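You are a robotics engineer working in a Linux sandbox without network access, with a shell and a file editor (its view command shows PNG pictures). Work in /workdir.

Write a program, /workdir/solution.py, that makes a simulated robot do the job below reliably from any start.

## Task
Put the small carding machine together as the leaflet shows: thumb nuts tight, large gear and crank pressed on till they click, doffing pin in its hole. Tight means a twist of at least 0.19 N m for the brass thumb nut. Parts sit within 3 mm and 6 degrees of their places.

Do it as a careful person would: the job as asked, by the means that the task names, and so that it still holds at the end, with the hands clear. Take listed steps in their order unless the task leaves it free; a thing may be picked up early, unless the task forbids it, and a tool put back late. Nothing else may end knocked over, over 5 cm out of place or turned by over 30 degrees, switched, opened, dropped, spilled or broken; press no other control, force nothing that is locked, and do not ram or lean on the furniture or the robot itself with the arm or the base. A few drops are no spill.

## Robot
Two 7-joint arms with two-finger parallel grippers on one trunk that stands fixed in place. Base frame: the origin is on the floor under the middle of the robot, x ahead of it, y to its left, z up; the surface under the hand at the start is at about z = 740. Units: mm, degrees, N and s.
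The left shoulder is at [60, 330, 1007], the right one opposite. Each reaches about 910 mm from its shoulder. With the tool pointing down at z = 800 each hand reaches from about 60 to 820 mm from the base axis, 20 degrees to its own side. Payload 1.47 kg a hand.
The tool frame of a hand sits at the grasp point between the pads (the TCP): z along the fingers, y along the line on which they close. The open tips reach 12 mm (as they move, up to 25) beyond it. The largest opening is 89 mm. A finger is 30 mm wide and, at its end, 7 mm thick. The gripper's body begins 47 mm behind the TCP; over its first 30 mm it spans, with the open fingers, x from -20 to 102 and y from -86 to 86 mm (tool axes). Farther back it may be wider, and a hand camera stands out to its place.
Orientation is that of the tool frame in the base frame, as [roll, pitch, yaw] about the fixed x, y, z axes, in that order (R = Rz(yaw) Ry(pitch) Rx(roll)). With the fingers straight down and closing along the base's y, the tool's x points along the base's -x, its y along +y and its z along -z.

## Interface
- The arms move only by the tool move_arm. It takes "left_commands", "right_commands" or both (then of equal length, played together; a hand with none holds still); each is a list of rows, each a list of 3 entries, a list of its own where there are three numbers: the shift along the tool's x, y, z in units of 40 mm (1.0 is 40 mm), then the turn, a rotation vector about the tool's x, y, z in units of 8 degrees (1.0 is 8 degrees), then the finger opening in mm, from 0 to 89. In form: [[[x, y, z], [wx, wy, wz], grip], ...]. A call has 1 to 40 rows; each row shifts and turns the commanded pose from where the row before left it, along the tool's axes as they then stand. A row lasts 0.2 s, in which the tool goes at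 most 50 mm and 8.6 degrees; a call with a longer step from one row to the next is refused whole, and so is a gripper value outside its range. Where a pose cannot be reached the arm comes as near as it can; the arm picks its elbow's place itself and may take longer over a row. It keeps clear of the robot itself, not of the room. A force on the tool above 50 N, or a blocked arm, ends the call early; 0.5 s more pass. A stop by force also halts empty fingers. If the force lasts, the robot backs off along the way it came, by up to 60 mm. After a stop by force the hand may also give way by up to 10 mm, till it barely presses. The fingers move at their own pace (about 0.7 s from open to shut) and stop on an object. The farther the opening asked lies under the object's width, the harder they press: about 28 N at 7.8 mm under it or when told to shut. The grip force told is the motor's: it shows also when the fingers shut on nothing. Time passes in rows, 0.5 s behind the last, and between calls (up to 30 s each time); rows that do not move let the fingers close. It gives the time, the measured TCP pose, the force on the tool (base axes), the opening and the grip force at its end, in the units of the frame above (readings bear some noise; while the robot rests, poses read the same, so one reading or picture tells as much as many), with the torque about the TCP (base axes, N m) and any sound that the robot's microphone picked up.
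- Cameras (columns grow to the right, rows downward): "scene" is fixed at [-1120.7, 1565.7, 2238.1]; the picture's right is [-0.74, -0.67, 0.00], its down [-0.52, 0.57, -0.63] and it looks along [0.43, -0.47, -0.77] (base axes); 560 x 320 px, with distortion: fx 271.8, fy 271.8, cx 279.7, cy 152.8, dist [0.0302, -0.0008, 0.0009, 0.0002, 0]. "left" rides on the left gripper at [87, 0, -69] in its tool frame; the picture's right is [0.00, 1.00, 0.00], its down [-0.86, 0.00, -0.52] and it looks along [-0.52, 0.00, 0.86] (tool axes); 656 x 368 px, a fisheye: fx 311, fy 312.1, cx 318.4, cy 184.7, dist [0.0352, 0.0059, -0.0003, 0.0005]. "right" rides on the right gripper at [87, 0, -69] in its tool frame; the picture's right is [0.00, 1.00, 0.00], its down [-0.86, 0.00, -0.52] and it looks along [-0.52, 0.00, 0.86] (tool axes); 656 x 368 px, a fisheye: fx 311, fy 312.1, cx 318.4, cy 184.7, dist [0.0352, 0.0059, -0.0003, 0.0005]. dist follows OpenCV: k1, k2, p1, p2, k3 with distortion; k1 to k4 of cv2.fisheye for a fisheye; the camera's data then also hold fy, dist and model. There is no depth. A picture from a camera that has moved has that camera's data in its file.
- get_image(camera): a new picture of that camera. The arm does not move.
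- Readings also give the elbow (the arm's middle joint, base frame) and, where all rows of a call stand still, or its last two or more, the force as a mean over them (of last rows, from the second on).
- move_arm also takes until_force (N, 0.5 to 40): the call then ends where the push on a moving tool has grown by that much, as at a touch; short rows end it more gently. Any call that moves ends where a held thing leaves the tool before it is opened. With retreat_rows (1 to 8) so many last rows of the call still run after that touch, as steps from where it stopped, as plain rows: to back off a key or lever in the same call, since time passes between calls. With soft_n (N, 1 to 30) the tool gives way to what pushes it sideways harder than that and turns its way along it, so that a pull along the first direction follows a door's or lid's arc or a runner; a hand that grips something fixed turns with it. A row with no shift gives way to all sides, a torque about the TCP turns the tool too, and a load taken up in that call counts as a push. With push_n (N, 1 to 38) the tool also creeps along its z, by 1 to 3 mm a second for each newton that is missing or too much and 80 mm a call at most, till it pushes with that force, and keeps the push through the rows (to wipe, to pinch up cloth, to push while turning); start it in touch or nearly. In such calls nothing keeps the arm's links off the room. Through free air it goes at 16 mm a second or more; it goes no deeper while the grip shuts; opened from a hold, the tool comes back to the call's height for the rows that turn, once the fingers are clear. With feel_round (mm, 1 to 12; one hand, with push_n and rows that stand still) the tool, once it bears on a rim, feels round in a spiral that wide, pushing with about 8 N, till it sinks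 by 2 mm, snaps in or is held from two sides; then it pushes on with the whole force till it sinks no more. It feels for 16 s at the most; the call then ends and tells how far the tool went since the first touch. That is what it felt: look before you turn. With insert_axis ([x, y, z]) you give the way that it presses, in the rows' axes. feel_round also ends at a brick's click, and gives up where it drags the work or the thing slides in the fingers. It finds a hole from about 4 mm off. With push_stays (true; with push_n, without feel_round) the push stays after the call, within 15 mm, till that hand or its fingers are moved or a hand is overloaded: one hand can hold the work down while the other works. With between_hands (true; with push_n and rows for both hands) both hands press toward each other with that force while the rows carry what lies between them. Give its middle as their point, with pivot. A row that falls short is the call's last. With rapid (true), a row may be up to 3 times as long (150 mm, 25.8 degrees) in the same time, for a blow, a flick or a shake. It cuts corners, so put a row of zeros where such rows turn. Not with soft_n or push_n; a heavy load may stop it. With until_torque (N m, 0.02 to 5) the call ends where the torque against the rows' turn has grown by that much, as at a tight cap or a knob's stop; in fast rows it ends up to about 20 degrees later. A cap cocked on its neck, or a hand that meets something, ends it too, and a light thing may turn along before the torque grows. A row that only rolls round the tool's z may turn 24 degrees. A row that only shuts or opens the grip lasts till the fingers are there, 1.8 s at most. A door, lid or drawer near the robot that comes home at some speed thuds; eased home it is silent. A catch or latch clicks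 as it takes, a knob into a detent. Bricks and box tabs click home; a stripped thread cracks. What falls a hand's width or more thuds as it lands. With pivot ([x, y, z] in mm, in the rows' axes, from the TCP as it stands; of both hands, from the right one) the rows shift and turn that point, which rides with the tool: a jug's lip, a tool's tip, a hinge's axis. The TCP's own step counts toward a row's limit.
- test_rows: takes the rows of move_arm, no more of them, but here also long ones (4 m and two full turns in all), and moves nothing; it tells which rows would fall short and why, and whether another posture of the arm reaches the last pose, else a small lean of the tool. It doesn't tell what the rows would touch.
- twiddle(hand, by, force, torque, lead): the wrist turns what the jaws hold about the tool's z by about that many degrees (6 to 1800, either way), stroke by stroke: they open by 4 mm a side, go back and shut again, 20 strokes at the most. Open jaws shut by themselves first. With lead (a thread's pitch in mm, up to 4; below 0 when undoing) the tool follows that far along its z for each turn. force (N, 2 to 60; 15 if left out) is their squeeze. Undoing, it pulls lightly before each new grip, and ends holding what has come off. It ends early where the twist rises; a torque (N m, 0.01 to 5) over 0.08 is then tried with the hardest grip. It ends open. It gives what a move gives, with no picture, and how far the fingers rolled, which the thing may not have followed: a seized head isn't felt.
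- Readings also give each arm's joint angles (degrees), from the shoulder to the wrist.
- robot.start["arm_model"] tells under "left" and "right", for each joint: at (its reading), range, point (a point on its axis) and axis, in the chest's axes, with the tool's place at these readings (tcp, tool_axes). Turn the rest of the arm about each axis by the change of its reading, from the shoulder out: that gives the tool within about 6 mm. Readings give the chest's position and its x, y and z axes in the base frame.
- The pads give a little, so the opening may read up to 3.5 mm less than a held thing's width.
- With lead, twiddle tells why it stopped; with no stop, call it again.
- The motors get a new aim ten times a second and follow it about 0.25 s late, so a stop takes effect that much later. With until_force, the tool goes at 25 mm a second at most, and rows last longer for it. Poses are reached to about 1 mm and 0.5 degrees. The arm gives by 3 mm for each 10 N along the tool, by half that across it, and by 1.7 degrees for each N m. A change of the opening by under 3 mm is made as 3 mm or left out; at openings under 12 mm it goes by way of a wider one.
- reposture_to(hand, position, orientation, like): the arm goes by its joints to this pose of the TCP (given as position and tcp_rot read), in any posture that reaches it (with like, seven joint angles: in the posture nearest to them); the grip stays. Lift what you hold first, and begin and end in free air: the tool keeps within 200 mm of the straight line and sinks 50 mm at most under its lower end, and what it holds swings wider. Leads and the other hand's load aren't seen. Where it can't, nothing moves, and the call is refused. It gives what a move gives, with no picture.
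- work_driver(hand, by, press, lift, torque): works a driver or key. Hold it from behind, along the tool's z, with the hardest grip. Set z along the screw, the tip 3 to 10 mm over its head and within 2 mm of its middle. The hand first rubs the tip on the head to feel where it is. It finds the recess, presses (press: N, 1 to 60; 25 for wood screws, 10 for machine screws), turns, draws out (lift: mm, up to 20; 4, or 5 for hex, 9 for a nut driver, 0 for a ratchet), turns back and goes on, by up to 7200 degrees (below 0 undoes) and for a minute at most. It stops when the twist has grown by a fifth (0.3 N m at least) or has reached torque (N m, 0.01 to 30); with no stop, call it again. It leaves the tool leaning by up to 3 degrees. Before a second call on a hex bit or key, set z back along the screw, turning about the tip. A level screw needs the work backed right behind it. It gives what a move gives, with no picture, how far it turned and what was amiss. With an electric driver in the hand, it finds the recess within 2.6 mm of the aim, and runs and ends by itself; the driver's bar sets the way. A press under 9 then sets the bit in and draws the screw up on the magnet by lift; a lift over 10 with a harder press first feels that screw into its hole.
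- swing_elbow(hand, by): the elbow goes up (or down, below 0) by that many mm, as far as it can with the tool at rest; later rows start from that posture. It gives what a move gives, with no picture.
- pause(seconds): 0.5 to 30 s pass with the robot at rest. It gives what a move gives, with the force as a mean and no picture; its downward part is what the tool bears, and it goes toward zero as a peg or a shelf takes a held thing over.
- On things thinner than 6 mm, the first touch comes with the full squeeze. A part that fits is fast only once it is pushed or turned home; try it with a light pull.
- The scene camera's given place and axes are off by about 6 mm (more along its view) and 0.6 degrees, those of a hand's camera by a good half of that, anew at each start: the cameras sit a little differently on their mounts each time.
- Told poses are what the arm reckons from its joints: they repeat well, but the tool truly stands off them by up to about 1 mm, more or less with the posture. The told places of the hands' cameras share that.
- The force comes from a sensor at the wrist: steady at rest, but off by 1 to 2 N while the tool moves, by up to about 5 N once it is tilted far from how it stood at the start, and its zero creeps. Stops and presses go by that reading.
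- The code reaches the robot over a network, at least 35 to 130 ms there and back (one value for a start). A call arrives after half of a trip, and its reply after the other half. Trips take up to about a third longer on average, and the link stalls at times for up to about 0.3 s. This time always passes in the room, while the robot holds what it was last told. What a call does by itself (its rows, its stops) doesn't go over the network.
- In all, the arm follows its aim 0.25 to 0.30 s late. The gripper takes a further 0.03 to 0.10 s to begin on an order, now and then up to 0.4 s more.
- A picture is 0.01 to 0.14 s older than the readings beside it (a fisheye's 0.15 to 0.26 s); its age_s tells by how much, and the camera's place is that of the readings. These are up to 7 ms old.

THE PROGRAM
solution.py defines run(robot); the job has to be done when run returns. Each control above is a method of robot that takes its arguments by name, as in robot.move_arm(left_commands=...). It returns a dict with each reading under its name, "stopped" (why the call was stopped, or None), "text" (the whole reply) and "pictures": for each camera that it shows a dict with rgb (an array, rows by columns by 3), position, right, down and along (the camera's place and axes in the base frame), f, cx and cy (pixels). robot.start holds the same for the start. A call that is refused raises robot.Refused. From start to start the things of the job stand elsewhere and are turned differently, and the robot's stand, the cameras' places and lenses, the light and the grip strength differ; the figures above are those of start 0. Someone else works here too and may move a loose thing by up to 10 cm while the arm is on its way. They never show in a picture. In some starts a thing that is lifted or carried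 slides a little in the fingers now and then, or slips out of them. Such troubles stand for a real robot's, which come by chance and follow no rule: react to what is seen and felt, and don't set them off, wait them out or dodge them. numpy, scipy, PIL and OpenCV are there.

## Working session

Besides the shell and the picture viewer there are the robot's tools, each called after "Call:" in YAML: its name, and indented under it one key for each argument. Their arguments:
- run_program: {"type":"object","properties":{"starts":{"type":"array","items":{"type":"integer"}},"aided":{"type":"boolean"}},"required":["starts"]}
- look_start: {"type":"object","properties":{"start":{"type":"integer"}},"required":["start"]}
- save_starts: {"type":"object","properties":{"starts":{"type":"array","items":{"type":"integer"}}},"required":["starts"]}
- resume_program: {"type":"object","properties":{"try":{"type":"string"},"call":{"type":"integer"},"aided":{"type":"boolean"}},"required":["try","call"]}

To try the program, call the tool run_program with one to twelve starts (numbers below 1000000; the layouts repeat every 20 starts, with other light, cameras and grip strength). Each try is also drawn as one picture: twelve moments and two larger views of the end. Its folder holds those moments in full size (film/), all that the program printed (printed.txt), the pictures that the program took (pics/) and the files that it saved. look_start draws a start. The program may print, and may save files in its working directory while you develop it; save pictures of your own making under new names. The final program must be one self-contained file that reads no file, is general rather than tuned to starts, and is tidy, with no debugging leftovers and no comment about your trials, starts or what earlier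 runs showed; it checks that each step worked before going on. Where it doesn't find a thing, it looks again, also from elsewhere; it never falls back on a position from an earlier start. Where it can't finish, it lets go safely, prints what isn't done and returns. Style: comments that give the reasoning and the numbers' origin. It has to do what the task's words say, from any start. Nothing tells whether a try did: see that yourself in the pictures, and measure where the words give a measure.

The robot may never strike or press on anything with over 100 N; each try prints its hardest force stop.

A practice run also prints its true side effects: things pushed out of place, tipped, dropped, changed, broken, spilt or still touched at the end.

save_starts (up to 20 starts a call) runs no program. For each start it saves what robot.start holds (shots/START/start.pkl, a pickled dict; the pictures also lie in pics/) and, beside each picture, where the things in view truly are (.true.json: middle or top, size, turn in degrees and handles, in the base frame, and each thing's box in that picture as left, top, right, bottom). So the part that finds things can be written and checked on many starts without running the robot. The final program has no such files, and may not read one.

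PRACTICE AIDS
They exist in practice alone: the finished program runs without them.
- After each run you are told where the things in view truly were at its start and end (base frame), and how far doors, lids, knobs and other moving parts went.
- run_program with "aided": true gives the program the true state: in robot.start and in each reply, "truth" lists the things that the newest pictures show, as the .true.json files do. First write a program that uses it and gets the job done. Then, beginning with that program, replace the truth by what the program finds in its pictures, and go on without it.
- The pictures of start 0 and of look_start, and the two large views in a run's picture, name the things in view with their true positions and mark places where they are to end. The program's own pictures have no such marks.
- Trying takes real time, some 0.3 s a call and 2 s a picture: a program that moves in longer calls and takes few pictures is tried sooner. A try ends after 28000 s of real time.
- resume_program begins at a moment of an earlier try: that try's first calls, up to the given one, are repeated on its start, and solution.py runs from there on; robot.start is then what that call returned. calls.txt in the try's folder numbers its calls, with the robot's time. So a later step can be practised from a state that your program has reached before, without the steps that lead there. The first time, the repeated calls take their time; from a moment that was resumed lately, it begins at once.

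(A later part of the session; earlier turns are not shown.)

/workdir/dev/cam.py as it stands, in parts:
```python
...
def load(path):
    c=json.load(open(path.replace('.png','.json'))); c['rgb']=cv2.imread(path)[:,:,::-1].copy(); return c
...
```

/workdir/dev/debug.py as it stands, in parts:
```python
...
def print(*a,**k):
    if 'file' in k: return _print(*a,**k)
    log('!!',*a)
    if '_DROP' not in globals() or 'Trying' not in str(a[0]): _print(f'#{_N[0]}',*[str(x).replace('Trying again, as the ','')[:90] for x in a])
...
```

```bash
cd /workdir && cat src/27_kinds.py src/35_search.py src/45_grasps.py src/40_room.py
```

```text
# A surface's ranges of hue (degrees: 0 is red, 90 yellow), saturation and lightness (natural logs
# of channel ratios), after the cast of camera and light is taken out by the table's colour.
Paint = collections.namedtuple("Paint", "hue saturation lightness")
ANY_HUE = (-180, 180)
GREEN = Paint((115, 150), (0.08, 0.2), (-0.6, 0.4))
BRONZE = Paint((45, 63), (0.4, 1.7), (-1.3, 0.4))
BRASS = Paint((69, 95), (0.25, 1.5), (-0.9, 1))
WOOD = Paint((50, 65), (0.25, 0.9), (-0.9, 0.5))
BROWN = Paint((30, 46), (0.18, 0.55), (-1.2, 0.1))
ORANGE = Paint((38, 62), (0.7, 2.2), (-1.3, 0.4))
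RUST_TO_WOOD = Paint((29, 62), (0.35, 0.85), (-0.9, 0.4))
RED = Paint((10, 26), (0.45, 1.3), (-1.3, 0.3))
WHITE = Paint(ANY_HUE, (0, 0.1), (0.3, 2))
SLATE = Paint(ANY_HUE, (0, 0.08), (-1, -0.27))
BLACK = Paint(ANY_HUE, (0, 0.4), (-2.5, -0.8))


class Kind:
    """A kind of thing. count: how many there are; sure: a worth in pictures that wrong poses don't
    reach; paint: what it is sought by, and painted the piece that bears it; telling: the piece that
    shows which way round it lies; rests: the ways it can lie, the usual one first; floors: the heights
    it can lie at (table, a tray's floor, its rim or chocks); period: the turn about z after which it
    looks the same (0 if round); flips: whether it does so upside down; lean: a tilt from which it
    safely falls back into its rest, some two thirds of the one at which it would topple."""

    def __init__(self, name, count, shape, sure, paint=None, painted=None, telling=None, rests=(),
                 floors=(0, 6, 13), period=360, flips=False, lean=0):
        self.name, self.count, self.shape, self.sure, self.floors, self.period = name, count, shape, sure, floors, period
        self.paint, self.painted, self.telling, self.lean = paint, painted or shape, telling, lean
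        self.rests = [self.grounded(R) for R in rests or [np.eye(4)]]
        # Posts and pin stand only in their rack.
        self.flat_rests = [R for R in self.rests[name in ("post", "pin"):] if np.abs(R[2, :3]).max() > 0.99]
        self.sides = [np.eye(4)] + [pose(shape.middle) @ turn(X, 180) @ pose(-shape.middle)] * flips
        step = period or (360 if name == "drum" else 15)  # the drum has to keep its weight on the pads' faces
        self.twins = [turn(Z, angle) @ side for angle in range(0, 360, step) for side in self.sides]

    def grounded(self, R):
        return moved(R, -Z * apply(R, self.shape.skin)[:, 2].min())

    def attitudes(self):
        """All ways to lie, about 22 degrees apart: what has fallen may lean on anything."""
        found = list(self.rests)
        for tilt, yaw in itertools.product(np.arange(0, 181, 22.5), np.arange(0, self.period or 1, 22.5)):
            R = turn(X, tilt) @ turn(Z, yaw)
            if all(angle_between(R[2, :3], (U @ S)[2, :3]) > 15 for U in found for S in self.twins):
                found.append(self.grounded(R))
        return found

    def deviation(self, A, B):
        """Distance and angle between two poses, leaving out turns that change nothing."""
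        distance = np.linalg.norm(apply(A, self.shape.middle) - apply(B, self.shape.middle))
        if self.period:
            return distance, min(gap(A @ S, B)[1] for S in self.twins)
        return distance, min(angle_between((A @ S)[:3, 2], B[:3, 2]) for S in self.sides)

    def levelled(self, T):
        """T laid flat, if it is as near to that as a fit can tell; and a round thing with its x level."""
        if not self.period and abs(T[2, 2]) < 0.99:
            T = T @ turn(Z, heading(T[2, :3]) - 90)
        middle = pose(apply(T, self.shape.middle))
        ups = [(R @ S)[2, :3] for R in self.flat_rests for S in self.twins] if self.period else [
            np.sign(T[2, 2]) * Z, unit(T[2, :3] * (1, 1, 0))]
        up = T[:3, :3] @ max(ups, key=lambda up: up @ T[2, :3])
        tilt = angle_between(up, Z)
        if tilt > 5 or np.radians(tilt) * self.shape.radius > 1.5:
            return T
        return middle @ swing(up, Z) @ inverse(middle) @ T


def tipped(axis, *angles):
    return [turn(axis, angle) for angle in angles]


def rod(radius, z0, z1, x=0):
    return Shape(rods=[(x, 0, radius, z0, z1)], step=1.5)


KINDS = {kind.name: kind for kind in [
    Kind("tray", 2, TRAY, 0.42, floors=[0], period=180),
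    Kind("frame", 1, FRAME, 0.5, floors=[0]),
    Kind("drum", 1, DRUM, 0.47, RUST_TO_WOOD, rod(49.5, -45, 45), rod(3.8, 82, 108), tipped(X, 90, 32), [8], 0),
    Kind("large gear", 1, LARGE_GEAR, 0.5, ORANGE, rests=tipped(X, 0, 180), period=0, lean=30),
    Kind("small gear", 1, SMALL_GEAR, 0.55, ORANGE, rests=tipped(X, 0, 180, 132, 25, 90), period=0, lean=55),
    Kind("roller", 1, ROLLER, 0.42, SLATE, rod(18, -45, 45), rod(3.8, 81, 93), tipped(X, 90), [8], 0),
    Kind("crank", 1, CRANK, 0.5, WOOD, rod(8, 10, 55, 52), rests=tipped(X, 0, 90, -90), floors=[4], lean=10),
    Kind("pan", 1, PAN, 0.5, WHITE, Shape(PAN.boxes[:1]), lean=30),
    Kind("brush", 1, BRUSH, 0.55, WHITE, Shape(BRUSH.boxes[:1]), rests=tipped(Y, 0, 90, 180), period=180, lean=40),
    Kind("rail", 2, RAIL, 0.53, BROWN, rests=tipped(X, 0, 25, 90), period=180, flips=True, lean=40),
    Kind("rack", 1, RACK, 0.52, WOOD, floors=[6], period=180),
    Kind("pin", 1, PIN, 0.42, RED, rod(7.5, 58, 118), rests=tipped(X, 0, 90), floors=[5], period=0),
    Kind("post", 2, POST, 0.45, BLACK, rod(6.9, 10.5, 60), rests=tipped(X, 0, 90), floors=[20, 3], period=0, flips=True),
    Kind("nut", 4, NUT, 0.57, BRASS, rests=tipped(X, 0, 25, 50, 90, 180), floors=[0, 6], period=0),
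    Kind("block", 4, BLOCK, 0.49, BRONZE, rests=tipped(X, 0, 90, 180) + tipped(Y, 90), floors=[0, 6], period=180)]}
# ----------------------------------------------------------------------------
# Searching for things: their paint in a plan view gives guesses, their edges decide.
# ----------------------------------------------------------------------------

CHANCE = 0.3  # the share of edge points that a wrong pose finds borne out in a busy picture
FALL_FLOORS = (3, 28, 53, 85)  # heights at which what falls may stay: table or tray, bars, pan, walls


def bare_table(pictures, grid):
    """From 0 to 1, whether some picture shows the table's green at each point of the grid."""
    return np.minimum(sum(p.shows_of(grid) * p.sample(p.project(grid), p.looks_like(GREEN)) for p in pictures), 1)


def stencil(shape, T, cell, blur):
    """Weights for a plan view, about the shape's middle: plus on its outline from above, minus on a
    band round it that starts beyond the view's blur."""
    half = int((shape.radius + 2 * blur + 6) / cell) + 1
    grid = plan_grid((-half * cell,) * 2, ((half + 0.5) * cell,) * 2, cell, -500) + apply(T, shape.middle)
    covered = shape.hides(apply(inverse(T), grid.reshape(-1, 3)), apply(inverse(T), 1e6 * Z)).reshape(grid.shape[:2])
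    away = cv2.distanceTransform(np.uint8(~covered), cv2.DIST_L2, 3) * cell
    band = (away > blur) & (away < 2 * blur + 2 + cell)
    return np.float32(covered / covered.sum() - band / band.sum())


def guesses(kind, rest, pictures, low, high, others, floors):
    """Likely poses of a thing that lies in this way between the corners low and high, the best first."""
    cell = np.clip(kind.painted.radius / 25, 2, 5)
    weights = stencil(kind.painted, rest, cell, 3 if kind.paint else 12)
    heights = apply(rest, kind.painted.skin)[:, 2]
    around = (kind.period or 1) if abs(rest[2, 2]) > 0.99 else 360
    found = []
    for floor in TABLE + np.array(floors):
        if kind.paint:  # upper faces are lit and show the paint best
            grid = plan_grid(low, high, cell, floor + 0.75 * heights.max() + 0.25 * heights.min())
            view = np.float32(plan_view(pictures, kind.paint, grid, others))
            for other in others:
                view[other.shape.distance(apply(inverse(other.T), grid.reshape(-1, 3))).reshape(view.shape) < 2] = 0
        else:
            grid = plan_grid(low, high, cell, floor)
            view = np.float32(1 - bare_table(pictures, grid))
        # Steps of yaw that move the thing's ends by 8 mm leave less than the edge fit can make up.
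        for yaw in np.linspace(0, around, int(np.radians(around) * kind.shape.radius / 8) + 1, endpoint=False):
            spin = cv2.getRotationMatrix2D((len(weights) // 2,) * 2, yaw, 1)
            score = cv2.filter2D(view, -1, cv2.warpAffine(weights, spin, weights.shape), borderType=cv2.BORDER_REPLICATE)
            peaks = (score == cv2.dilate(score, np.ones((9, 9)))) & (score > max(0.02, 0.2 * score.max()))
            found += [(value, x, y, floor, yaw) for value, (x, y, _) in zip(score[peaks], grid[peaks])]
    centred = moved(rest, -apply(rest, kind.painted.middle) * (1, 1, 0))
    return (standing(*guess[1:]) @ centred for guess in sorted(found, reverse=True))


def best_views(pictures, point, others, count):
    """The pictures that show a point from nearest."""
    seeing = [p for p in pictures if p.inside(p.project(point), 15) and p.shows(point[None], others)[0]]
    return sorted(seeing, key=lambda p: np.linalg.norm(p.eye - point))[:count]


def paint_share(kind, T, pictures, others=()):
    """How much of what the thing would show of its painted part has that paint."""
    found = [np.zeros(1)]
    for picture in pictures:
        points = apply(T, kind.painted.skin[::1 + len(kind.painted.skin) // 300])
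        points = points[picture.shows(points, [Thing(kind.shape, T), *others])]
        if len(points):
            found.append(picture.sample(picture.project(points)[None], picture.looks_like(kind.paint))[0])
    return np.concatenate(found).mean()


def worth(kind, T, pictures, others, within=1):
    """How well the pictures bear out this pose, by its edges and its paint. A small part in full view
    shows about 100 edge points; a glimpse of a few may match by chance."""
    edges = agreement(kind.shape, T, pictures, others, within, least=min(45 * len(pictures), 100))
    if kind.telling:
        edges = 0.7 * edges + 0.3 * agreement(kind.telling, T, pictures, [*others, Thing(kind.painted, T)], within)
    return edges * (0.5 + 0.5 * paint_share(kind, T, pictures, others)) if kind.paint else edges


def settle(kind, T, pictures, others):
    """Fit a thing from a rough guess: paint tells least along a thing's length, and a turn may
    move its ends by some 6 mm. Trays and the frame stand flat on the table."""
    size = kind.shape.high - kind.shape.low
    turns = np.minimum(np.degrees(12 / np.sqrt(size @ size - size ** 2)), 15)
    slack = np.r_[3 + 0.06 * size, turns] if kind.paint else np.r_[5, 5, 0, 0, 0, turns[2]]
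    pivot = T @ pose(kind.shape.middle)
    found = fit(kind.shape, T, pictures, slack, pivot, others)
    # Views from one side leave the depth loose. A fit that has sunk into the table or a tray went astray.
    trays = [other for other in others if other.shape is TRAY]
    if min(apply(found, kind.shape.skin)[:, 2].min() - TABLE, clearance(kind.shape, found, trays, 0)) < -2:
        return max(found, fit(kind.shape, T, pictures, slack / 4, pivot, others),
                   key=lambda T: worth(kind, T, pictures, others) - 0.1 * (T is found))
    return found


def fitted(kind, T, pictures, others):
    """A thing fitted from a guess. What one picture alone shows may be any other thing at another depth."""
    views = best_views(pictures, apply(T, kind.shape.middle), (), 4 if kind.paint else 6)
    T = settle(kind, T, views, others)
    return Thing(kind.shape, T, kind, worth(kind, T, views, others) * min(1, 0.3 + 0.35 * len(views)))


def candidates(kind, rest, pictures, low, high, others, floors):
    """Things fitted from the best guesses, as far as these differ."""
    tried = []
    for T in guesses(kind, rest, pictures, low, high, others, floors):
        if not any(np.less(kind.deviation(T, U), (10, np.degrees(13 / kind.shape.radius))).all() for U in tried):
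            tried.append(T)
            yield fitted(kind, T, pictures, others)


def overlaps(thing, other):
    """Heights are what a fit tells least well, so a thing may seem to sink further into a tray."""
    return (clearance(thing.shape, thing.T, [other], 0) < (-5 if other.shape is TRAY else -3)
            or np.mean(other.shape.distance(apply(inverse(other.T) @ thing.T, thing.shape.skin[::5])) < 1) > 0.45)


def possible(thing, others):
    """Whether a thing can be where it seems: not in the air (the chocks under drum and roller, which
    have no shapes here, hold them less than 9 mm up), a post or pin not upright without a hole, and in
    no other thing, but for loose ones so small that it would have pushed them aside."""
    holders = [other for other in others if other.shape in (RACK, RAIL)]
    if thing.shape in (POST, PIN) and abs(thing.T[2, 2]) > 0.98 and clearance(thing.shape, thing.T, holders) > 2:
        return False
    height = min(apply(thing.T, thing.shape.skin)[:, 2].min() - TABLE, clearance(thing.shape, thing.T, others))
    return height < 9 and not any(overlaps(thing, other) for other in others
                                  if other.seat is not None or other.shape.radius > 0.5 * thing.shape.radius)


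def search(kind, count, pictures, low, high, others, known=()):
    """So many things of a kind, as far as there are any between the corners low and high: those
    that the pictures bear out best and that lie neither in each other nor in the others. The known
    ones compete too."""
    def preference(thing):
        # A plain underside matches the outline as well as the top does, so it has to win clearly.
        return thing.worth * (1.15 if angle_between(thing.T[2, :3], kind.rests[0][2, :3]) < 60 else 1)

    pool, found = list(known), list(known)
    for rest in kind.rests:
        things = candidates(kind, rest, pictures, low, high, others, kind.floors)
        for tries, new in enumerate(itertools.islice(things, 28 + 4 * count)):
            if possible(new, others):
                pool.append(new)
            found = []
            for thing in sorted(pool, key=preference, reverse=True):
                if len(found) < count and all(np.linalg.norm((thing.middle - other.middle)[:2]) > 12
                                              and not overlaps(thing, other) for other in found):
                    found.append(thing)
            if tries > 2 + count and len(found) == count and all(thing.worth > kind.sure for thing in found):
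                return found
    return found


def ransack(kind, pictures, low, high, others, known=()):
    """A list of the likeliest thing, if any, where it may lie in any way and on anything. Here the count
    of edge points that are borne out beyond chance decides, as a pose with few edges in view easily gets
    a good share. The guesses are rough, so the best fits are improved on."""
    @functools.cache
    def evidence(thing):
        views = best_views(pictures, thing.middle, (), 4)
        return (matches(kind.shape, thing.T, views, others) - CHANCE).sum() * (0.5 + paint_share(kind, thing.T, views, others))

    pool = [thing for rest in kind.attitudes
            for thing in itertools.islice(candidates(kind, rest, pictures, low, high, others, FALL_FLOORS), 5)]
    for _ in range(3):
        pool += [fitted(kind, thing.T, pictures, others) for thing in sorted(pool, key=evidence)[-10:]]
    return sorted((thing for thing in [*known, *pool] if possible(thing, others)), key=evidence)[-1:]
# ----------------------------------------------------------------------------
# How the parts can be held, and where they go.
# ----------------------------------------------------------------------------

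# T: the tool in the part's frame; width: the part's between the pads; cost: how much worse it is
# than the best one; final: whether the part can be built in when held so; put: the tool in the frame
# of the part's goal as it lets go; give: the share of the width that may go as the part turns square between
# the pads; square: what T then becomes, if that is known.
Grasp = collections.namedtuple("Grasp", "T width cost final put give square", defaults=(None, 0, None))


def tilt_of(T):
    return angle_between(T[..., :3, 2], -Z)


def grasps(point, across, toward, width, depth, final=(), spins=(0, 180), slides=(0, -9, 9), cost=0, pitches=None):
    """Grasps of a point, with the pads closing across and the fingers pointing toward, their tips so
    deep beyond it. They may be spun about the fingers' direction, pitched about the closing line and
    slid along the pads' width. final lists the pitches fit for building in, the best first."""
    start = pose(point, np.array([np.cross(across, toward), across, toward]).T)
    best = final[0] if final else 0
    return [Grasp(start @ turn(Z, spin) @ turn(Y, pitch) @ shift(slide, 0, depth - finger_tip(width)), width,
                  cost + min(abs(pitch - best), 60) / 15 + abs(slide) / 5, pitch in final)
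            for spin in spins for pitch in pitches or {*final, *range(-180, 180, 15)} for slide in slides]


def by_the_shaft(at, rolls, pitch, final=False):
    """Grasps across a shaft, rolled about it from upright and with the hand leaning off the part's body.
    The deeper the shaft lies between the pads, the further it can sag before it runs off them."""
    return [grasp for roll in rolls for spin, lean in ((0, pitch * np.sign(at)), (180, -pitch * np.sign(at)))
            for depth in (17, 13, 9)
            for grasp in grasps((0, 0, at), apply(turn(Z, roll), X), apply(turn(Z, roll), -Y), 7.6 if at > 0 else 8.8, depth,
                                [lean] * final, [spin], [0], min(abs(abs(roll) - abs(rolls[0])) / 3, 5) + (17 - depth) / 5, [lean])]


def across_the_rail(at, roll):
    R = turn(X, roll)
    return grasps((at, 0, 6), apply(R, Y), apply(R, -Z), np.abs(apply(R, Y)) @ (0, 17.6, 12), 3, slides=[0],
                  cost=abs(at) / 40 + (roll % 90 > 0), pitches=[0, 180])


def by_the_rim(angle, slant):
    """Grasps of the large gear's rim. Where it stands on its hub, the hand has to come at it slanting."""
    point, ways = apply(turn(Z, angle), (53, 0, 4)), [turn(Z, angle) @ turn(Y, tilt) for tilt in (slant, 0)]
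    askew, square = (grasps(point, apply(R, Z), apply(R, -X), 8 + slant / 4, 6, slides=[0], cost=2, pitches=[0]) for R in ways)
    return [grasp._replace(give=slant / 80, square=other.T) for grasp, other in zip(askew, square)]


def by_the_corner(height, width, pitches, final=()):
    """Slanting grasps of a round thing that lies low, with the pads' corners just past its middle."""
    return grasps((0, 0, height), Y, -Z, width, 1, final, ROUND, (-9, 9), 2, pitches)


def pinches(thing):
    """All ways to get the pads round some piece of a thing as it lies: the tool's poses, the widths and
    the costs. Where the pads meet it askew, it turns itself square as they close; but it must not still be
    getting wider at their edges."""
    skin = apply(thing.T, thing.shape.skin[::1 + len(thing.shape.skin) // 1500])
    cells = np.unique((skin - thing.middle) @ thing.T[:3, :3] // 20, axis=0, return_inverse=True)[1].ravel()
    along = heading(max(thing.T[:3, :3].T * (thing.shape.high - thing.shape.low)[:, None], key=lambda v: v[:2] @ v[:2]))
    turns = np.array([down(0, 0, 0, yaw) @ turn(X, roll) @ turn(Y, pitch) for yaw in np.arange(0, 180, 15) + along
                      for roll in (0, -15, 15, -30, 30, -50, 50) for pitch in range(-60, 61, 15)])
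    found, span = [], 40 if thing.shape.radius < 40 else 25  # the jaws go round all of a small thing
    for centre in [thing.middle] + [skin[cells == cell].mean(0) for cell in set(cells)]:
        x, y, z = np.moveaxis((skin[np.linalg.norm(skin - centre, axis=1) < 45] - centre) @ turns[:, :3, :3], -1, 0)
        for depth in -3, 1, 5, 10:
            ends, inner_ends = (np.array([
                np.where((np.abs(x) < 15 - edge) & (np.abs(y) < span) & (z < depth - edge), side * y, -99).max(1)
                for side in (-1, 1)]) for edge in (0, 3))
            good = ((ends - inner_ends).max(0) < 1) & (ends.sum(0) > 2)
            tools, widths = moved(turns[good], centre), ends.sum(0)[good]
            tools[:, :3, 3] += (tools[:, :3, 1] * (widths / 2 - ends[0, good])[:, None]
                                + tools[:, :3, 2] * (depth - finger_tip(widths))[:, None])
            costs = np.linalg.norm(centre - thing.middle) / 15 + widths / 10 - depth / 5 + tilt_of(tools) / 30
            found += [(tools @ turn(Z, spin), widths, costs) for spin in (0, 180)]
    return map(np.concatenate, zip(*found))


ROUND = range(0, 360, 15)
SLANTS = (-45, 45, -60, 60)  # for posts and pin that lie: they can't be stood on the table to be gripped anew
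HUB_PITCHES = (-10, -15, -20)  # keep the wrist off the table while a gear goes on sideways
GRASPS = {
    "block": grasps((0, 0, 15), Y, -Z, 24.8, 5, [0], pitches=[0]) + grasps((0, 0, 11), Y, -Z, 24.8, -1, cost=1)
    + grasps((0, 0, 11), X, -Z, 31.8, 2, cost=1) + grasps((0, 0, 11), Z, Y, 22, 0, cost=1),
    "pan": grasps((-47.6, 0, 24), X, -Z, 2.8, 10, [0]),
    # The drum is wider than the hand opens. Its 0.4 N m would twist its shaft between upright pads, which
    # hold 0.3 N m by friction; with the hand rolled, most of it bears on their faces instead.
    "drum": by_the_shaft(93, (65, -65, 60, -60, 55, -55, 50, -50), 12, True) + by_the_shaft(93, (50, -50, 35, -35), 0)
    + by_the_shaft(-66, (50, -50, 35, -35), 0),
    # Next to the drum there is no room for fingers round the roller.
    "roller": by_the_shaft(91, (15, -15, 20, -20, 10, -10, 0, 30, -30, 45, -45), 0, True)
    + by_the_shaft(-66, (0, 20, -20, 40, -40), 0) + grasps((0, 0, 0), X, -Y, 42.9, 8, pitches=[0, -30, 30]),
    "rail": [grasp for x in (-27, 27) for grasp in grasps((x, 0, 9), Y, -Z, 17.6, 3, [0], slides=[0])]
    + [grasp for x in (-90, -60, 0, 60, 90) for roll in (0, -20, 20, 90) for grasp in across_the_rail(x, roll)],
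    "nut": grasps((0, 0, 12.3), Y, -Z, 26, 4.3, [0], ROUND, pitches=range(-90, 91, 15))
    + by_the_corner(12.3, 26, (135, -135, 150, -150)),
    "small gear": grasps((0, 0, 14.5), Y, -Z, 21.2, 3.1, HUB_PITCHES, ROUND, [0])
    + grasps((0, 0, 5), Y, -Z, 37, 2.5, spins=range(0, 360, 30), cost=2),
    "large gear": grasps((0, 0, 20), Y, -Z, 25.4, 8, HUB_PITCHES, ROUND, [0])
    + [grasp for angle in ROUND for slant in (0, 35) for grasp in by_the_rim(angle, slant)],
    "crank": grasps((0, 0, 10), Y, -Z, 23.6, 4.5, HUB_PITCHES, (0, -30, 30), [0])
    + grasps((0, 0, 7.9), Z, Y, 15.8, 2, pitches=[0, 180], cost=1)
    + grasps((52, 0, 42), Y, -Z, 16, 4, spins=range(0, 360, 30), cost=1),
    "post": grasps((0, 0, 52), Y, -Z, 13.8, 6, (0, -15, 15), ROUND) + by_the_corner(48, 13.8, SLANTS, SLANTS),
    "brush": grasps((0, 0, 19.5), X, -Z, 22, 5.5, [0], slides=(0, -15, 15))
    + grasps((0, 0, 19.5), X, Z, 22, 2, cost=2, pitches=[0]) + grasps((0, 0, 13), Z, X, 26, 3, cost=2, pitches=(0, 180)),
    "pin": grasps((0, 0, 98), Y, -Z, 16.5, 7, (0, -15, 15), ROUND) + by_the_corner(98, 16.5, SLANTS, SLANTS)}
# Pairs of grasps that have the frame's middle between them: by its end bars, or by its walls.
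FRAME_GRASPS = [pair for one, other in [
    [((-147.3, 0, 44), X, 24.7), ((148, 0, 27), X, 20)],
    *[[((near, y, 76), Y, 17.8), ((far, -y, 76), Y, 17.8)] for near, far in ((-125, 115), (-70, 95)) for y in (-WALL_Y, WALL_Y)]]
    for pair in itertools.product(*[grasps(point, across, -Z, width, 7, slides=[0], pitches=[0])
                                    for point, across, width in (one, other)])]

# T: the part's place in the frame; way: the direction it comes from; lead: how far out it may first
# touch; stop: how far out it is let go; push: the force that takes it home, if it is felt in.
Seat = collections.namedtuple("Seat", "name T lead stop push way", defaults=(0, 0, Z))
SIDES = (-WALL_Y, WALL_Y)
ALONG_SHAFT = turn(X, 90)
HANGING = ALONG_SHAFT @ turn(Z, -90)
CLICKING = ("large gear", "crank")
# In the leaflet's order.
SEATS = [
    *[Seat("block", shift(x, y, 62.2), 22, push=10) for x in (DRUM_X, ROLLER_X) for y in SIDES],
    Seat("pan", shift(-97, 0, 50.2), 35),
    Seat("drum", shift(DRUM_X, 0, SHAFT_Z) @ ALONG_SHAFT, 60),
    Seat("roller", shift(ROLLER_X, 0, SHAFT_Z) @ ALONG_SHAFT, 30),
    # The roller is in the inner finger's way, so a rail slides the last bit down its studs by itself.
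    *[Seat("rail", shift(20.5, y, WALL_TOP), 21, stop=11) for y in SIDES],
    # The thread takes a nut 3 mm down its stud.
    *[Seat("nut", shift(x, y, RAIL_TOP), 9, stop=5.8, push=5) for x, y in zip(STUDS_X * 2, SIDES + SIDES[::-1])],
    Seat("small gear", shift(DRUM_X, -75, SHAFT_Z) @ HANGING, 33, push=12, way=-Y),
    Seat("large gear", shift(ROLLER_X, -75, SHAFT_Z) @ HANGING, 18, push=20, way=-Y),
    Seat("crank", shift(DRUM_X, -93, SHAFT_Z) @ HANGING, 15, push=20, way=-Y),
    *[Seat("post", shift(DRUM_X, y, RAIL_TOP - 10.5), 10.5, push=8) for y in SIDES],
    Seat("brush", shift(DRUM_X, 0, 132.8), 10),
    Seat("pin", shift(PIN_X, WALL_Y, 28), 56, push=6)]
# ----------------------------------------------------------------------------
# The room: the table, the walls or shelves beside it, and the leaflet at its back.
# ----------------------------------------------------------------------------

class Room:
    LEAFLET_LEAN, LEAFLET_TOP = 0.4, TABLE + 285  # to be safe: it leans back by 0.58 and is 265 high

    def __init__(self, pictures, things):
        grid = plan_grid((150, -950), (1150, 950), 5, TABLE)
        bare = cv2.morphologyEx(np.uint8(bare_table(pictures, grid) > 0.5), cv2.MORPH_OPEN, np.ones((4, 4)))
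        _, labels, stats, _ = cv2.connectedComponentsWithStats(bare)
        bare = (bare > 0) & (stats[labels, cv2.CC_STAT_AREA] > 600)
        self.low, self.high = grid[bare].min(0)[:2], grid[bare].max(0)[:2]

        # The leaflet is the largest patch that is neither bare nor near the trays or the frame.
        points = grid.reshape(-1, 3)
        unknown = ~bare.ravel() & (self.inset(points) > 10)
        for thing in things:
            unknown &= thing.shape.distance(apply(inverse(thing.T), points)) > 15
        unknown = cv2.morphologyEx(np.uint8(unknown).reshape(bare.shape), cv2.MORPH_OPEN, np.ones((9, 9)))
        count, labels, stats, _ = cv2.connectedComponentsWithStats(unknown)
        leaflet = labels == 1 + np.argmax(stats[1:, cv2.CC_STAT_AREA]) if count > 1 else unknown > 0
        # Its foot, as an x for each y, widened by 20 mm to either side.
        self.ys = grid[0, :, 1]
        self.foot = cv2.erode(np.float32(np.where(leaflet, grid[..., 0], 2000).min(0)), np.ones((9, 1))).ravel()

    def inset(self, points):
        """How far within the table's edges points lie."""
        return np.minimum(points[..., :2] - self.low, self.high - points[..., :2]).min(-1)

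    def before_leaflet(self, points):
        foot = np.interp(points[..., 1], self.ys, self.foot) + self.LEAFLET_LEAN * (points[..., 2] - TABLE)
        return np.maximum(foot - points[..., 0], points[..., 2] - self.LEAFLET_TOP)

    def space(self, points):
        """How far points keep from the leaflet and from the walls, which may stand right at the table's sides."""
        y = points[..., 1]
        return np.minimum(np.minimum(y - self.low[1], self.high[1] - y), self.before_leaflet(points))
```

```bash
cd /workdir && head -20 dev/lib.py; diff src_027/60_bench.py src/60_bench.py | head -60; grep -h "fetched drum" -A25 runs/027_start1{40,41,53,55,58,59}*/log.txt | grep -o " q \[[^]]*\]" | head -100 | tr '\n' ' '
```

```text
import glob,pickle,sys,os
os.chdir('/workdir')
_src=''.join(open(f).read() for f in sorted(glob.glob('/workdir/src/*.py')))
exec(compile(_src,'all','exec'))
def overlay(pic,items,crop=None,zoom=3,others=(),size=None):
    im=np.clip(pic.rgb,0,255).astype(np.uint8)[:,:,::-1]; pts=[]
    for sh,T in items: pts.append(pic.outline(sh,T,others)[2])
    allp=np.concatenate(pts)
    if crop is None:
        c=pic.project(apply(items[0][1],items[0][0].middle)) if not len(allp) else (allp.min(0)+allp.max(0))/2
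        h=30 if not len(allp) else (allp.max(0)-allp.min(0)).max()/2+8
        crop=(c[0]-h,c[1]-h,2*h,2*h)
    if size: zoom=size/crop[2]
    M=np.array([[zoom,0,-crop[0]*zoom],[0,zoom,-crop[1]*zoom]],float)
    im=cv2.warpAffine(im,M,(int(round(crop[2]*zoom)),int(round(crop[3]*zoom))),flags=cv2.INTER_CUBIC)
    for k,p in enumerate(pts):
        for u,v in (p-crop[:2])*zoom: cv2.circle(im,(int(u*16),int(v*16)),12,[(255,255,0),(255,0,255),(0,255,0)][k%3],-1,cv2.LINE_AA,4)
    return im
def sheet(ims,name,cols=4):
    h=max(i.shape[0] for i in ims); w=max(i.shape[1] for i in ims); rows=-(-len(ims)//cols)
9a10
> SAG = 0.13  # of a held thing's length: 5 degrees, and the teeth of drum and roller, which their shapes leave out
11c12
< JOINT_LIMITS = np.array([165, 108, 180, 176, 165, 165, 166])  # 5 to 10 degrees inside the arm's ranges
---
> JOINT_LIMITS = np.array([165, 108, 180, 176, 115, 165, 166])  # at least 5 degrees inside the arm's ranges
88a90,99
>     def allows(self, posture, lax=0):
>         """Whether an arm can take a posture, or each of an array of them. Plans keep well inside its limits, so
>         that the moves can be lax about them. Wrist and elbow stand out by about 60 and 120 mm. With the wrist
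>         nearly straight, or turned far, the arm may flip it over."""
>         joints, elbow, wrist, reach = posture
>         limits = JOINT_LIMITS + np.array([(0,) * 7, (3, 5, 0, 2, 25, 5, 6), (NEVER,) * 7])[lax]
>         return ((reach > 165) & (reach < UPPER_ARM + FOREARM - (3 if lax else 7))
>                 & (np.abs(joints) < limits).all(-1) & (joints[..., 5] > (16, 11, 0)[lax])
>                 & ((self.room.space(wrist) > 70) & (elbow[..., 1] > self.room.low[1] + 145) | bool(lax)))
> 
90,95c101,102
<         """The cost of the arm's posture at a pose, or at an array of them. Wrist and elbow stand
<         out by about 60 and 120 mm."""
<         joints, elbow, wrist, reached = arm.posture(T)
<         possible = (reached & (np.abs(joints) < JOINT_LIMITS).all(-1) & (joints[..., 5] > 10)
<                     & (self.room.space(wrist) > 70) & (elbow[..., 1] > self.room.low[1] + 145))
<         stretch = np.maximum(np.linalg.norm(wrist - arm.shoulder, axis=-1) - 600, 0)
---
>         """The cost of the arm's posture at a pose, or at an array of them."""
>         joints, _, _, reach = posture = arm.posture(T)
97c104,105
<         return np.where(possible, (np.maximum(np.abs(joints) - JOINT_EASE, 0).sum(-1) + stretch + across) / 20, NEVER)
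---
>         cost = np.maximum(np.abs(joints) - JOINT_EASE, 0).sum(-1) + np.maximum(reach - 600, 0) + across
>         return np.where(self.allows(posture), cost / 20, NEVER)
109c117
<         """The room for the hand, with what it holds, at T."""
---
>         """The room for the hand, with what it holds, at T. A held thing may sag, and the hand nods on its way."""
113c121,124
<         return min(room, self.space(arm.held.shape, T @ arm.hold, obstacles, TRAVEL_ROOM)) if arm.held else room
---
>         if not arm.held:
>             return room
>         sag = SAG * np.linalg.norm(apply(arm.hold, arm.held.shape.corners), axis=1).max()
>         return min(room, self.space(arm.held.shape, T @ arm.hold, obstacles, TRAVEL_ROOM + sag) - sag)
125,126c136,139
<             at_an_end = min(np.linalg.norm((T - end)[:2, 3]) for end in (arm.T, goal)) < 20
<             return self.travel_room(arm, T) >= (min(needed, -1) if tight and at_an_end else needed)
---
>             """Away from its ends, a free way gains its full room."""
>             away = [np.linalg.norm((T - end)[:2, 3]) + gap(T, end)[1] for end in (arm.T, goal)]
>             needed = min(*rooms, -1 if min(away) < 20 else NEVER) if tight else (rooms + 0.2 * np.array(away)).min()
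>             return self.travel_room(arm, T) >= min(needed, TRAVEL_ROOM - 1)
132c145
<         needed = min(self.travel_room(arm, arm.T), self.travel_room(arm, goal)) - 1
---
>         rooms = np.array([self.travel_room(arm, T) - 1.5 for T in (arm.T, goal)])
139c152
<                 if arm.posture(np.array(poses)).reached.all() and all(fits(T, tight) for T in poses):
---
>                 if self.allows(arm.posture(np.array(poses)), 1 + tight).all() and all(fits(T, tight) for T in poses):
143,144c156,169
 q [20,2,-3,146,-82,66,60]  q [20,2,-3,146,-82,66,61]  q [26,-2,5,150,-95,58,59]  q [26,-3,4,150,-95,57,59]  q [28,-1,7,147,-111,48,61]  q [28,-1,7,147,-110,48,60]  q [28,3,8,141,-125,40,63]  q [28,3,8,141,-125,40,63]  q [28,7,9,134,-136,33,66]  q [35,7,2,134,-136,32,67]  q [35,7,2,134,-136,32,67]  q [35,10,2,134,-140,35,71]  q [35,18,3,134,-145,42,78]  q [35,20,4,134,-146,43,79]  q [35,20,4,134,-146,44,79]  q [36,12,5,142,-142,44,78]  q [35,4,5,142,-138,37,71]  q [34,4,3,135,-116,24,52]  q [33,5,2,132,-93,19,31]  q [33,5,3,130,-80,19,20]  q [31,20,-2,118,-58,84,56]  q [38,15,4,125,-75,72,53]  q [41,15,0,126,-74,71,53]  q [43,14,2,127,-88,60,51]  q [43,14,2,127,-88,60,51]  q [42,15,3,125,-104,48,52]  q [42,15,3,125,-103,48,52]  q [40,18,4,120,-118,38,55]  q [44,18,0,120,-118,37,55]  q [44,18,0,120,-118,37,55]  q [44,21,0,120,-120,38,58]  q [44,28,1,119,-125,42,66]  q [44,30,1,118,-126,43,67]  q [44,30,1,118,-126,43,67]  q [46,23,3,126,-123,45,66]  q [45,16,3,127,-118,42,59]  q [42,15,2,121,-96,31,39]  q [41,15,3,120,-87,29,31]  q [38,15,6,117,-67,29,13]  q [40,16,4,115,-56,30,4]  q [10,12,-3,133,-80,66,57]  q [15,3,3,144,-95,58,59]  q [15,3,3,144,-95,58,59]  q [18,0,6,146,-107,49,59]  q [18,0,6,146,-107,49,59]  q [19,0,8,145,-122,42,64]  q [19,0,8,145,-122,42,64]  q [20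,2,9,141,-135,35,67]  q [20,2,8,141,-135,35,68]  q [20,5,10,137,-147,31,73]  q [20,5,10,137,-147,31,73]  q [20,5,10,137,-147,31,73]  q [20,7,10,137,-149,33,75]  q [21,16,11,138,-153,42,80]  q [21,18,11,137,-154,44,81]  q [21,18,11,137,-154,44,81]  q [22,10,12,145,-151,44,81]  q [21,1,12,145,-147,35,76]  q [20,2,10,137,-126,20,58]  q [19,2,10,135,-114,18,47]  q [34,13,-1,130,-56,84,62]  q [40,10,5,134,-72,74,58]  q [40,10,5,134,-72,74,58]  q [40,8,6,136,-85,64,56]  q [40,8,6,136,-85,64,56]  q [39,8,6,135,-99,54,55]  q [39,8,6,135,-99,54,55]  q [43,10,0,133,-110,45,57]  q [43,10,0,133,-110,45,57]  q [41,12,0,128,-123,36,60]  q [41,12,0,128,-123,36,60]  q [41,12,0,128,-123,36,60]  q [41,15,0,128,-126,38,64]  q [41,22,2,128,-131,43,71]  q [41,24,2,127,-134,44,74]  q [41,24,2,127,-134,44,73]  q [42,17,3,135,-130,46,72]  q [42,9,3,136,-125,41,65]  q [40,9,2,129,-105,28,46]  q [39,10,2,127,-96,26,38]  q [5,1,-3,147,-90,61,60]  q [5,1,-3,147,-90,61,60]  q [12,-7,3,155,-104,52,61]  q [12,-7,4,155,-104,52,61]  q [15,-9,6,155,-117,44,63]  q [20,-8,1,155,-117,45,62]  q [22,-7,2,152,-128,39,66]  q [21,-7,2,152,-129,39,67]  q [23,-4,3,147,-141,34,71]  q [23,-4,3,147,-141,34,72]  q [24,0,3,142,-154,29,79]  q [24,0,3,142,-154,30,79]  q [24,0,3,142,-154,30,79]  q [25,3,4,143,-153,34,79]  q [24,11,4,143,-158,41,84]  q [29,14,1,143,-157,44,86]  q [29,14,1,143,-157,44,85]  q [30,5,2,151,-154,44,84]  q [29,-4,1,151,-150,34,78]  q [27,-4,1,143,-129,20,59] 
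```

```bash
cd /workdir && cat runs/027_start156*/printed.txt; grep -n '!!\|== STEP' runs/027_start156*/log.txt | tail -20; python3 - <<'E'
import pickle
s=pickle.load(open('shots/0/start.pkl','rb'))
print([ (j['range']) for j in s['arm_model']['right']['joints']] if 'joints' in s['arm_model']['right'] else s['arm_model']['right'])
E
```

```text
#604 Trying again, as no way for the left arm.
#769 left arm did not get through: out of reach.
#825 Trying again, as no way for the left arm.
#917 left arm did not get through: out of reach.
#1044 STOPPED at step 13 the left arm did not get through: out of reach
117:== STEP 0 frame call 89 real 244 cpu 25
225:== STEP 1 block call 188 real 474 cpu 42
268:== STEP 2 block call 221 real 537 cpu 44
311:== STEP 3 block call 254 real 598 cpu 46
353:== STEP 4 block call 286 real 720 cpu 73
415:== STEP 5 pan call 335 real 882 cpu 101
460:== STEP 6 drum call 369 real 944 cpu 103
545:== STEP 7 roller call 443 real 1068 cpu 109
589:== STEP 8 rail call 477 real 1139 cpu 113
646:== STEP 9 rail call 524 real 1220 cpu 115
684:== STEP 10 nut call 553 real 1270 cpu 117
729:== STEP 11 nut call 589 real 1683 cpu 125
748:!! Trying again,as no way for the left arm.
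809:== STEP 12 nut call 655 real 2110 cpu 143
852:== STEP 13 nut call 689 real 2472 cpu 151
936:!! Trying again,as the left arm did not get through: out of reach.
995:!! Trying again,as no way for the left arm.
1092:!! Trying again,as the left arm did not get through: out of reach.
1224:!! STOPPED at step 13 the left arm did not get through: out of reach
{'at': [82.77, -28.53, -48.78, 119.41, -21.41, 80.93, -138.78], 'range': [[-175.0, 175.0], [-116.0, 118.0], [-175.0, 175.0], [-3.0, 181.0], [-175.0, 175.0], [-95.0, 178.0], [-175.0, 175.0]], 'point': [[60.0, -330.0, 0.0], [60.0, -330.0, 0.0], [42.4, -468.8, 257.4], [85.4, -443.7, 273.9], [367.0, -234.6, 291.4], [367.0, -234.6, 291.4], [424.3, -184.6, 194.4]], 'axis': [[0.0, 0.0, 1.0], [-0.992, 0.1259, 0.0], [-0.0601, -0.4739, 0.8785], [-0.5706, 0.7385, 0.3593], [0.743, 0.6505, -0.1572], [-0.6589, 0.7522, -0.0013], [0.0012, -0.0007, -1.0]], 'slides': [False, False, False, False, False, False, False], 'tcp': [424.4, -184.7, 44.6], 'tool_axes': [[-1.0, 0.0002, -0.0012], [0.0002, 1.0, -0.0007], [0.0012, -0.0007, -1.0]]}
```

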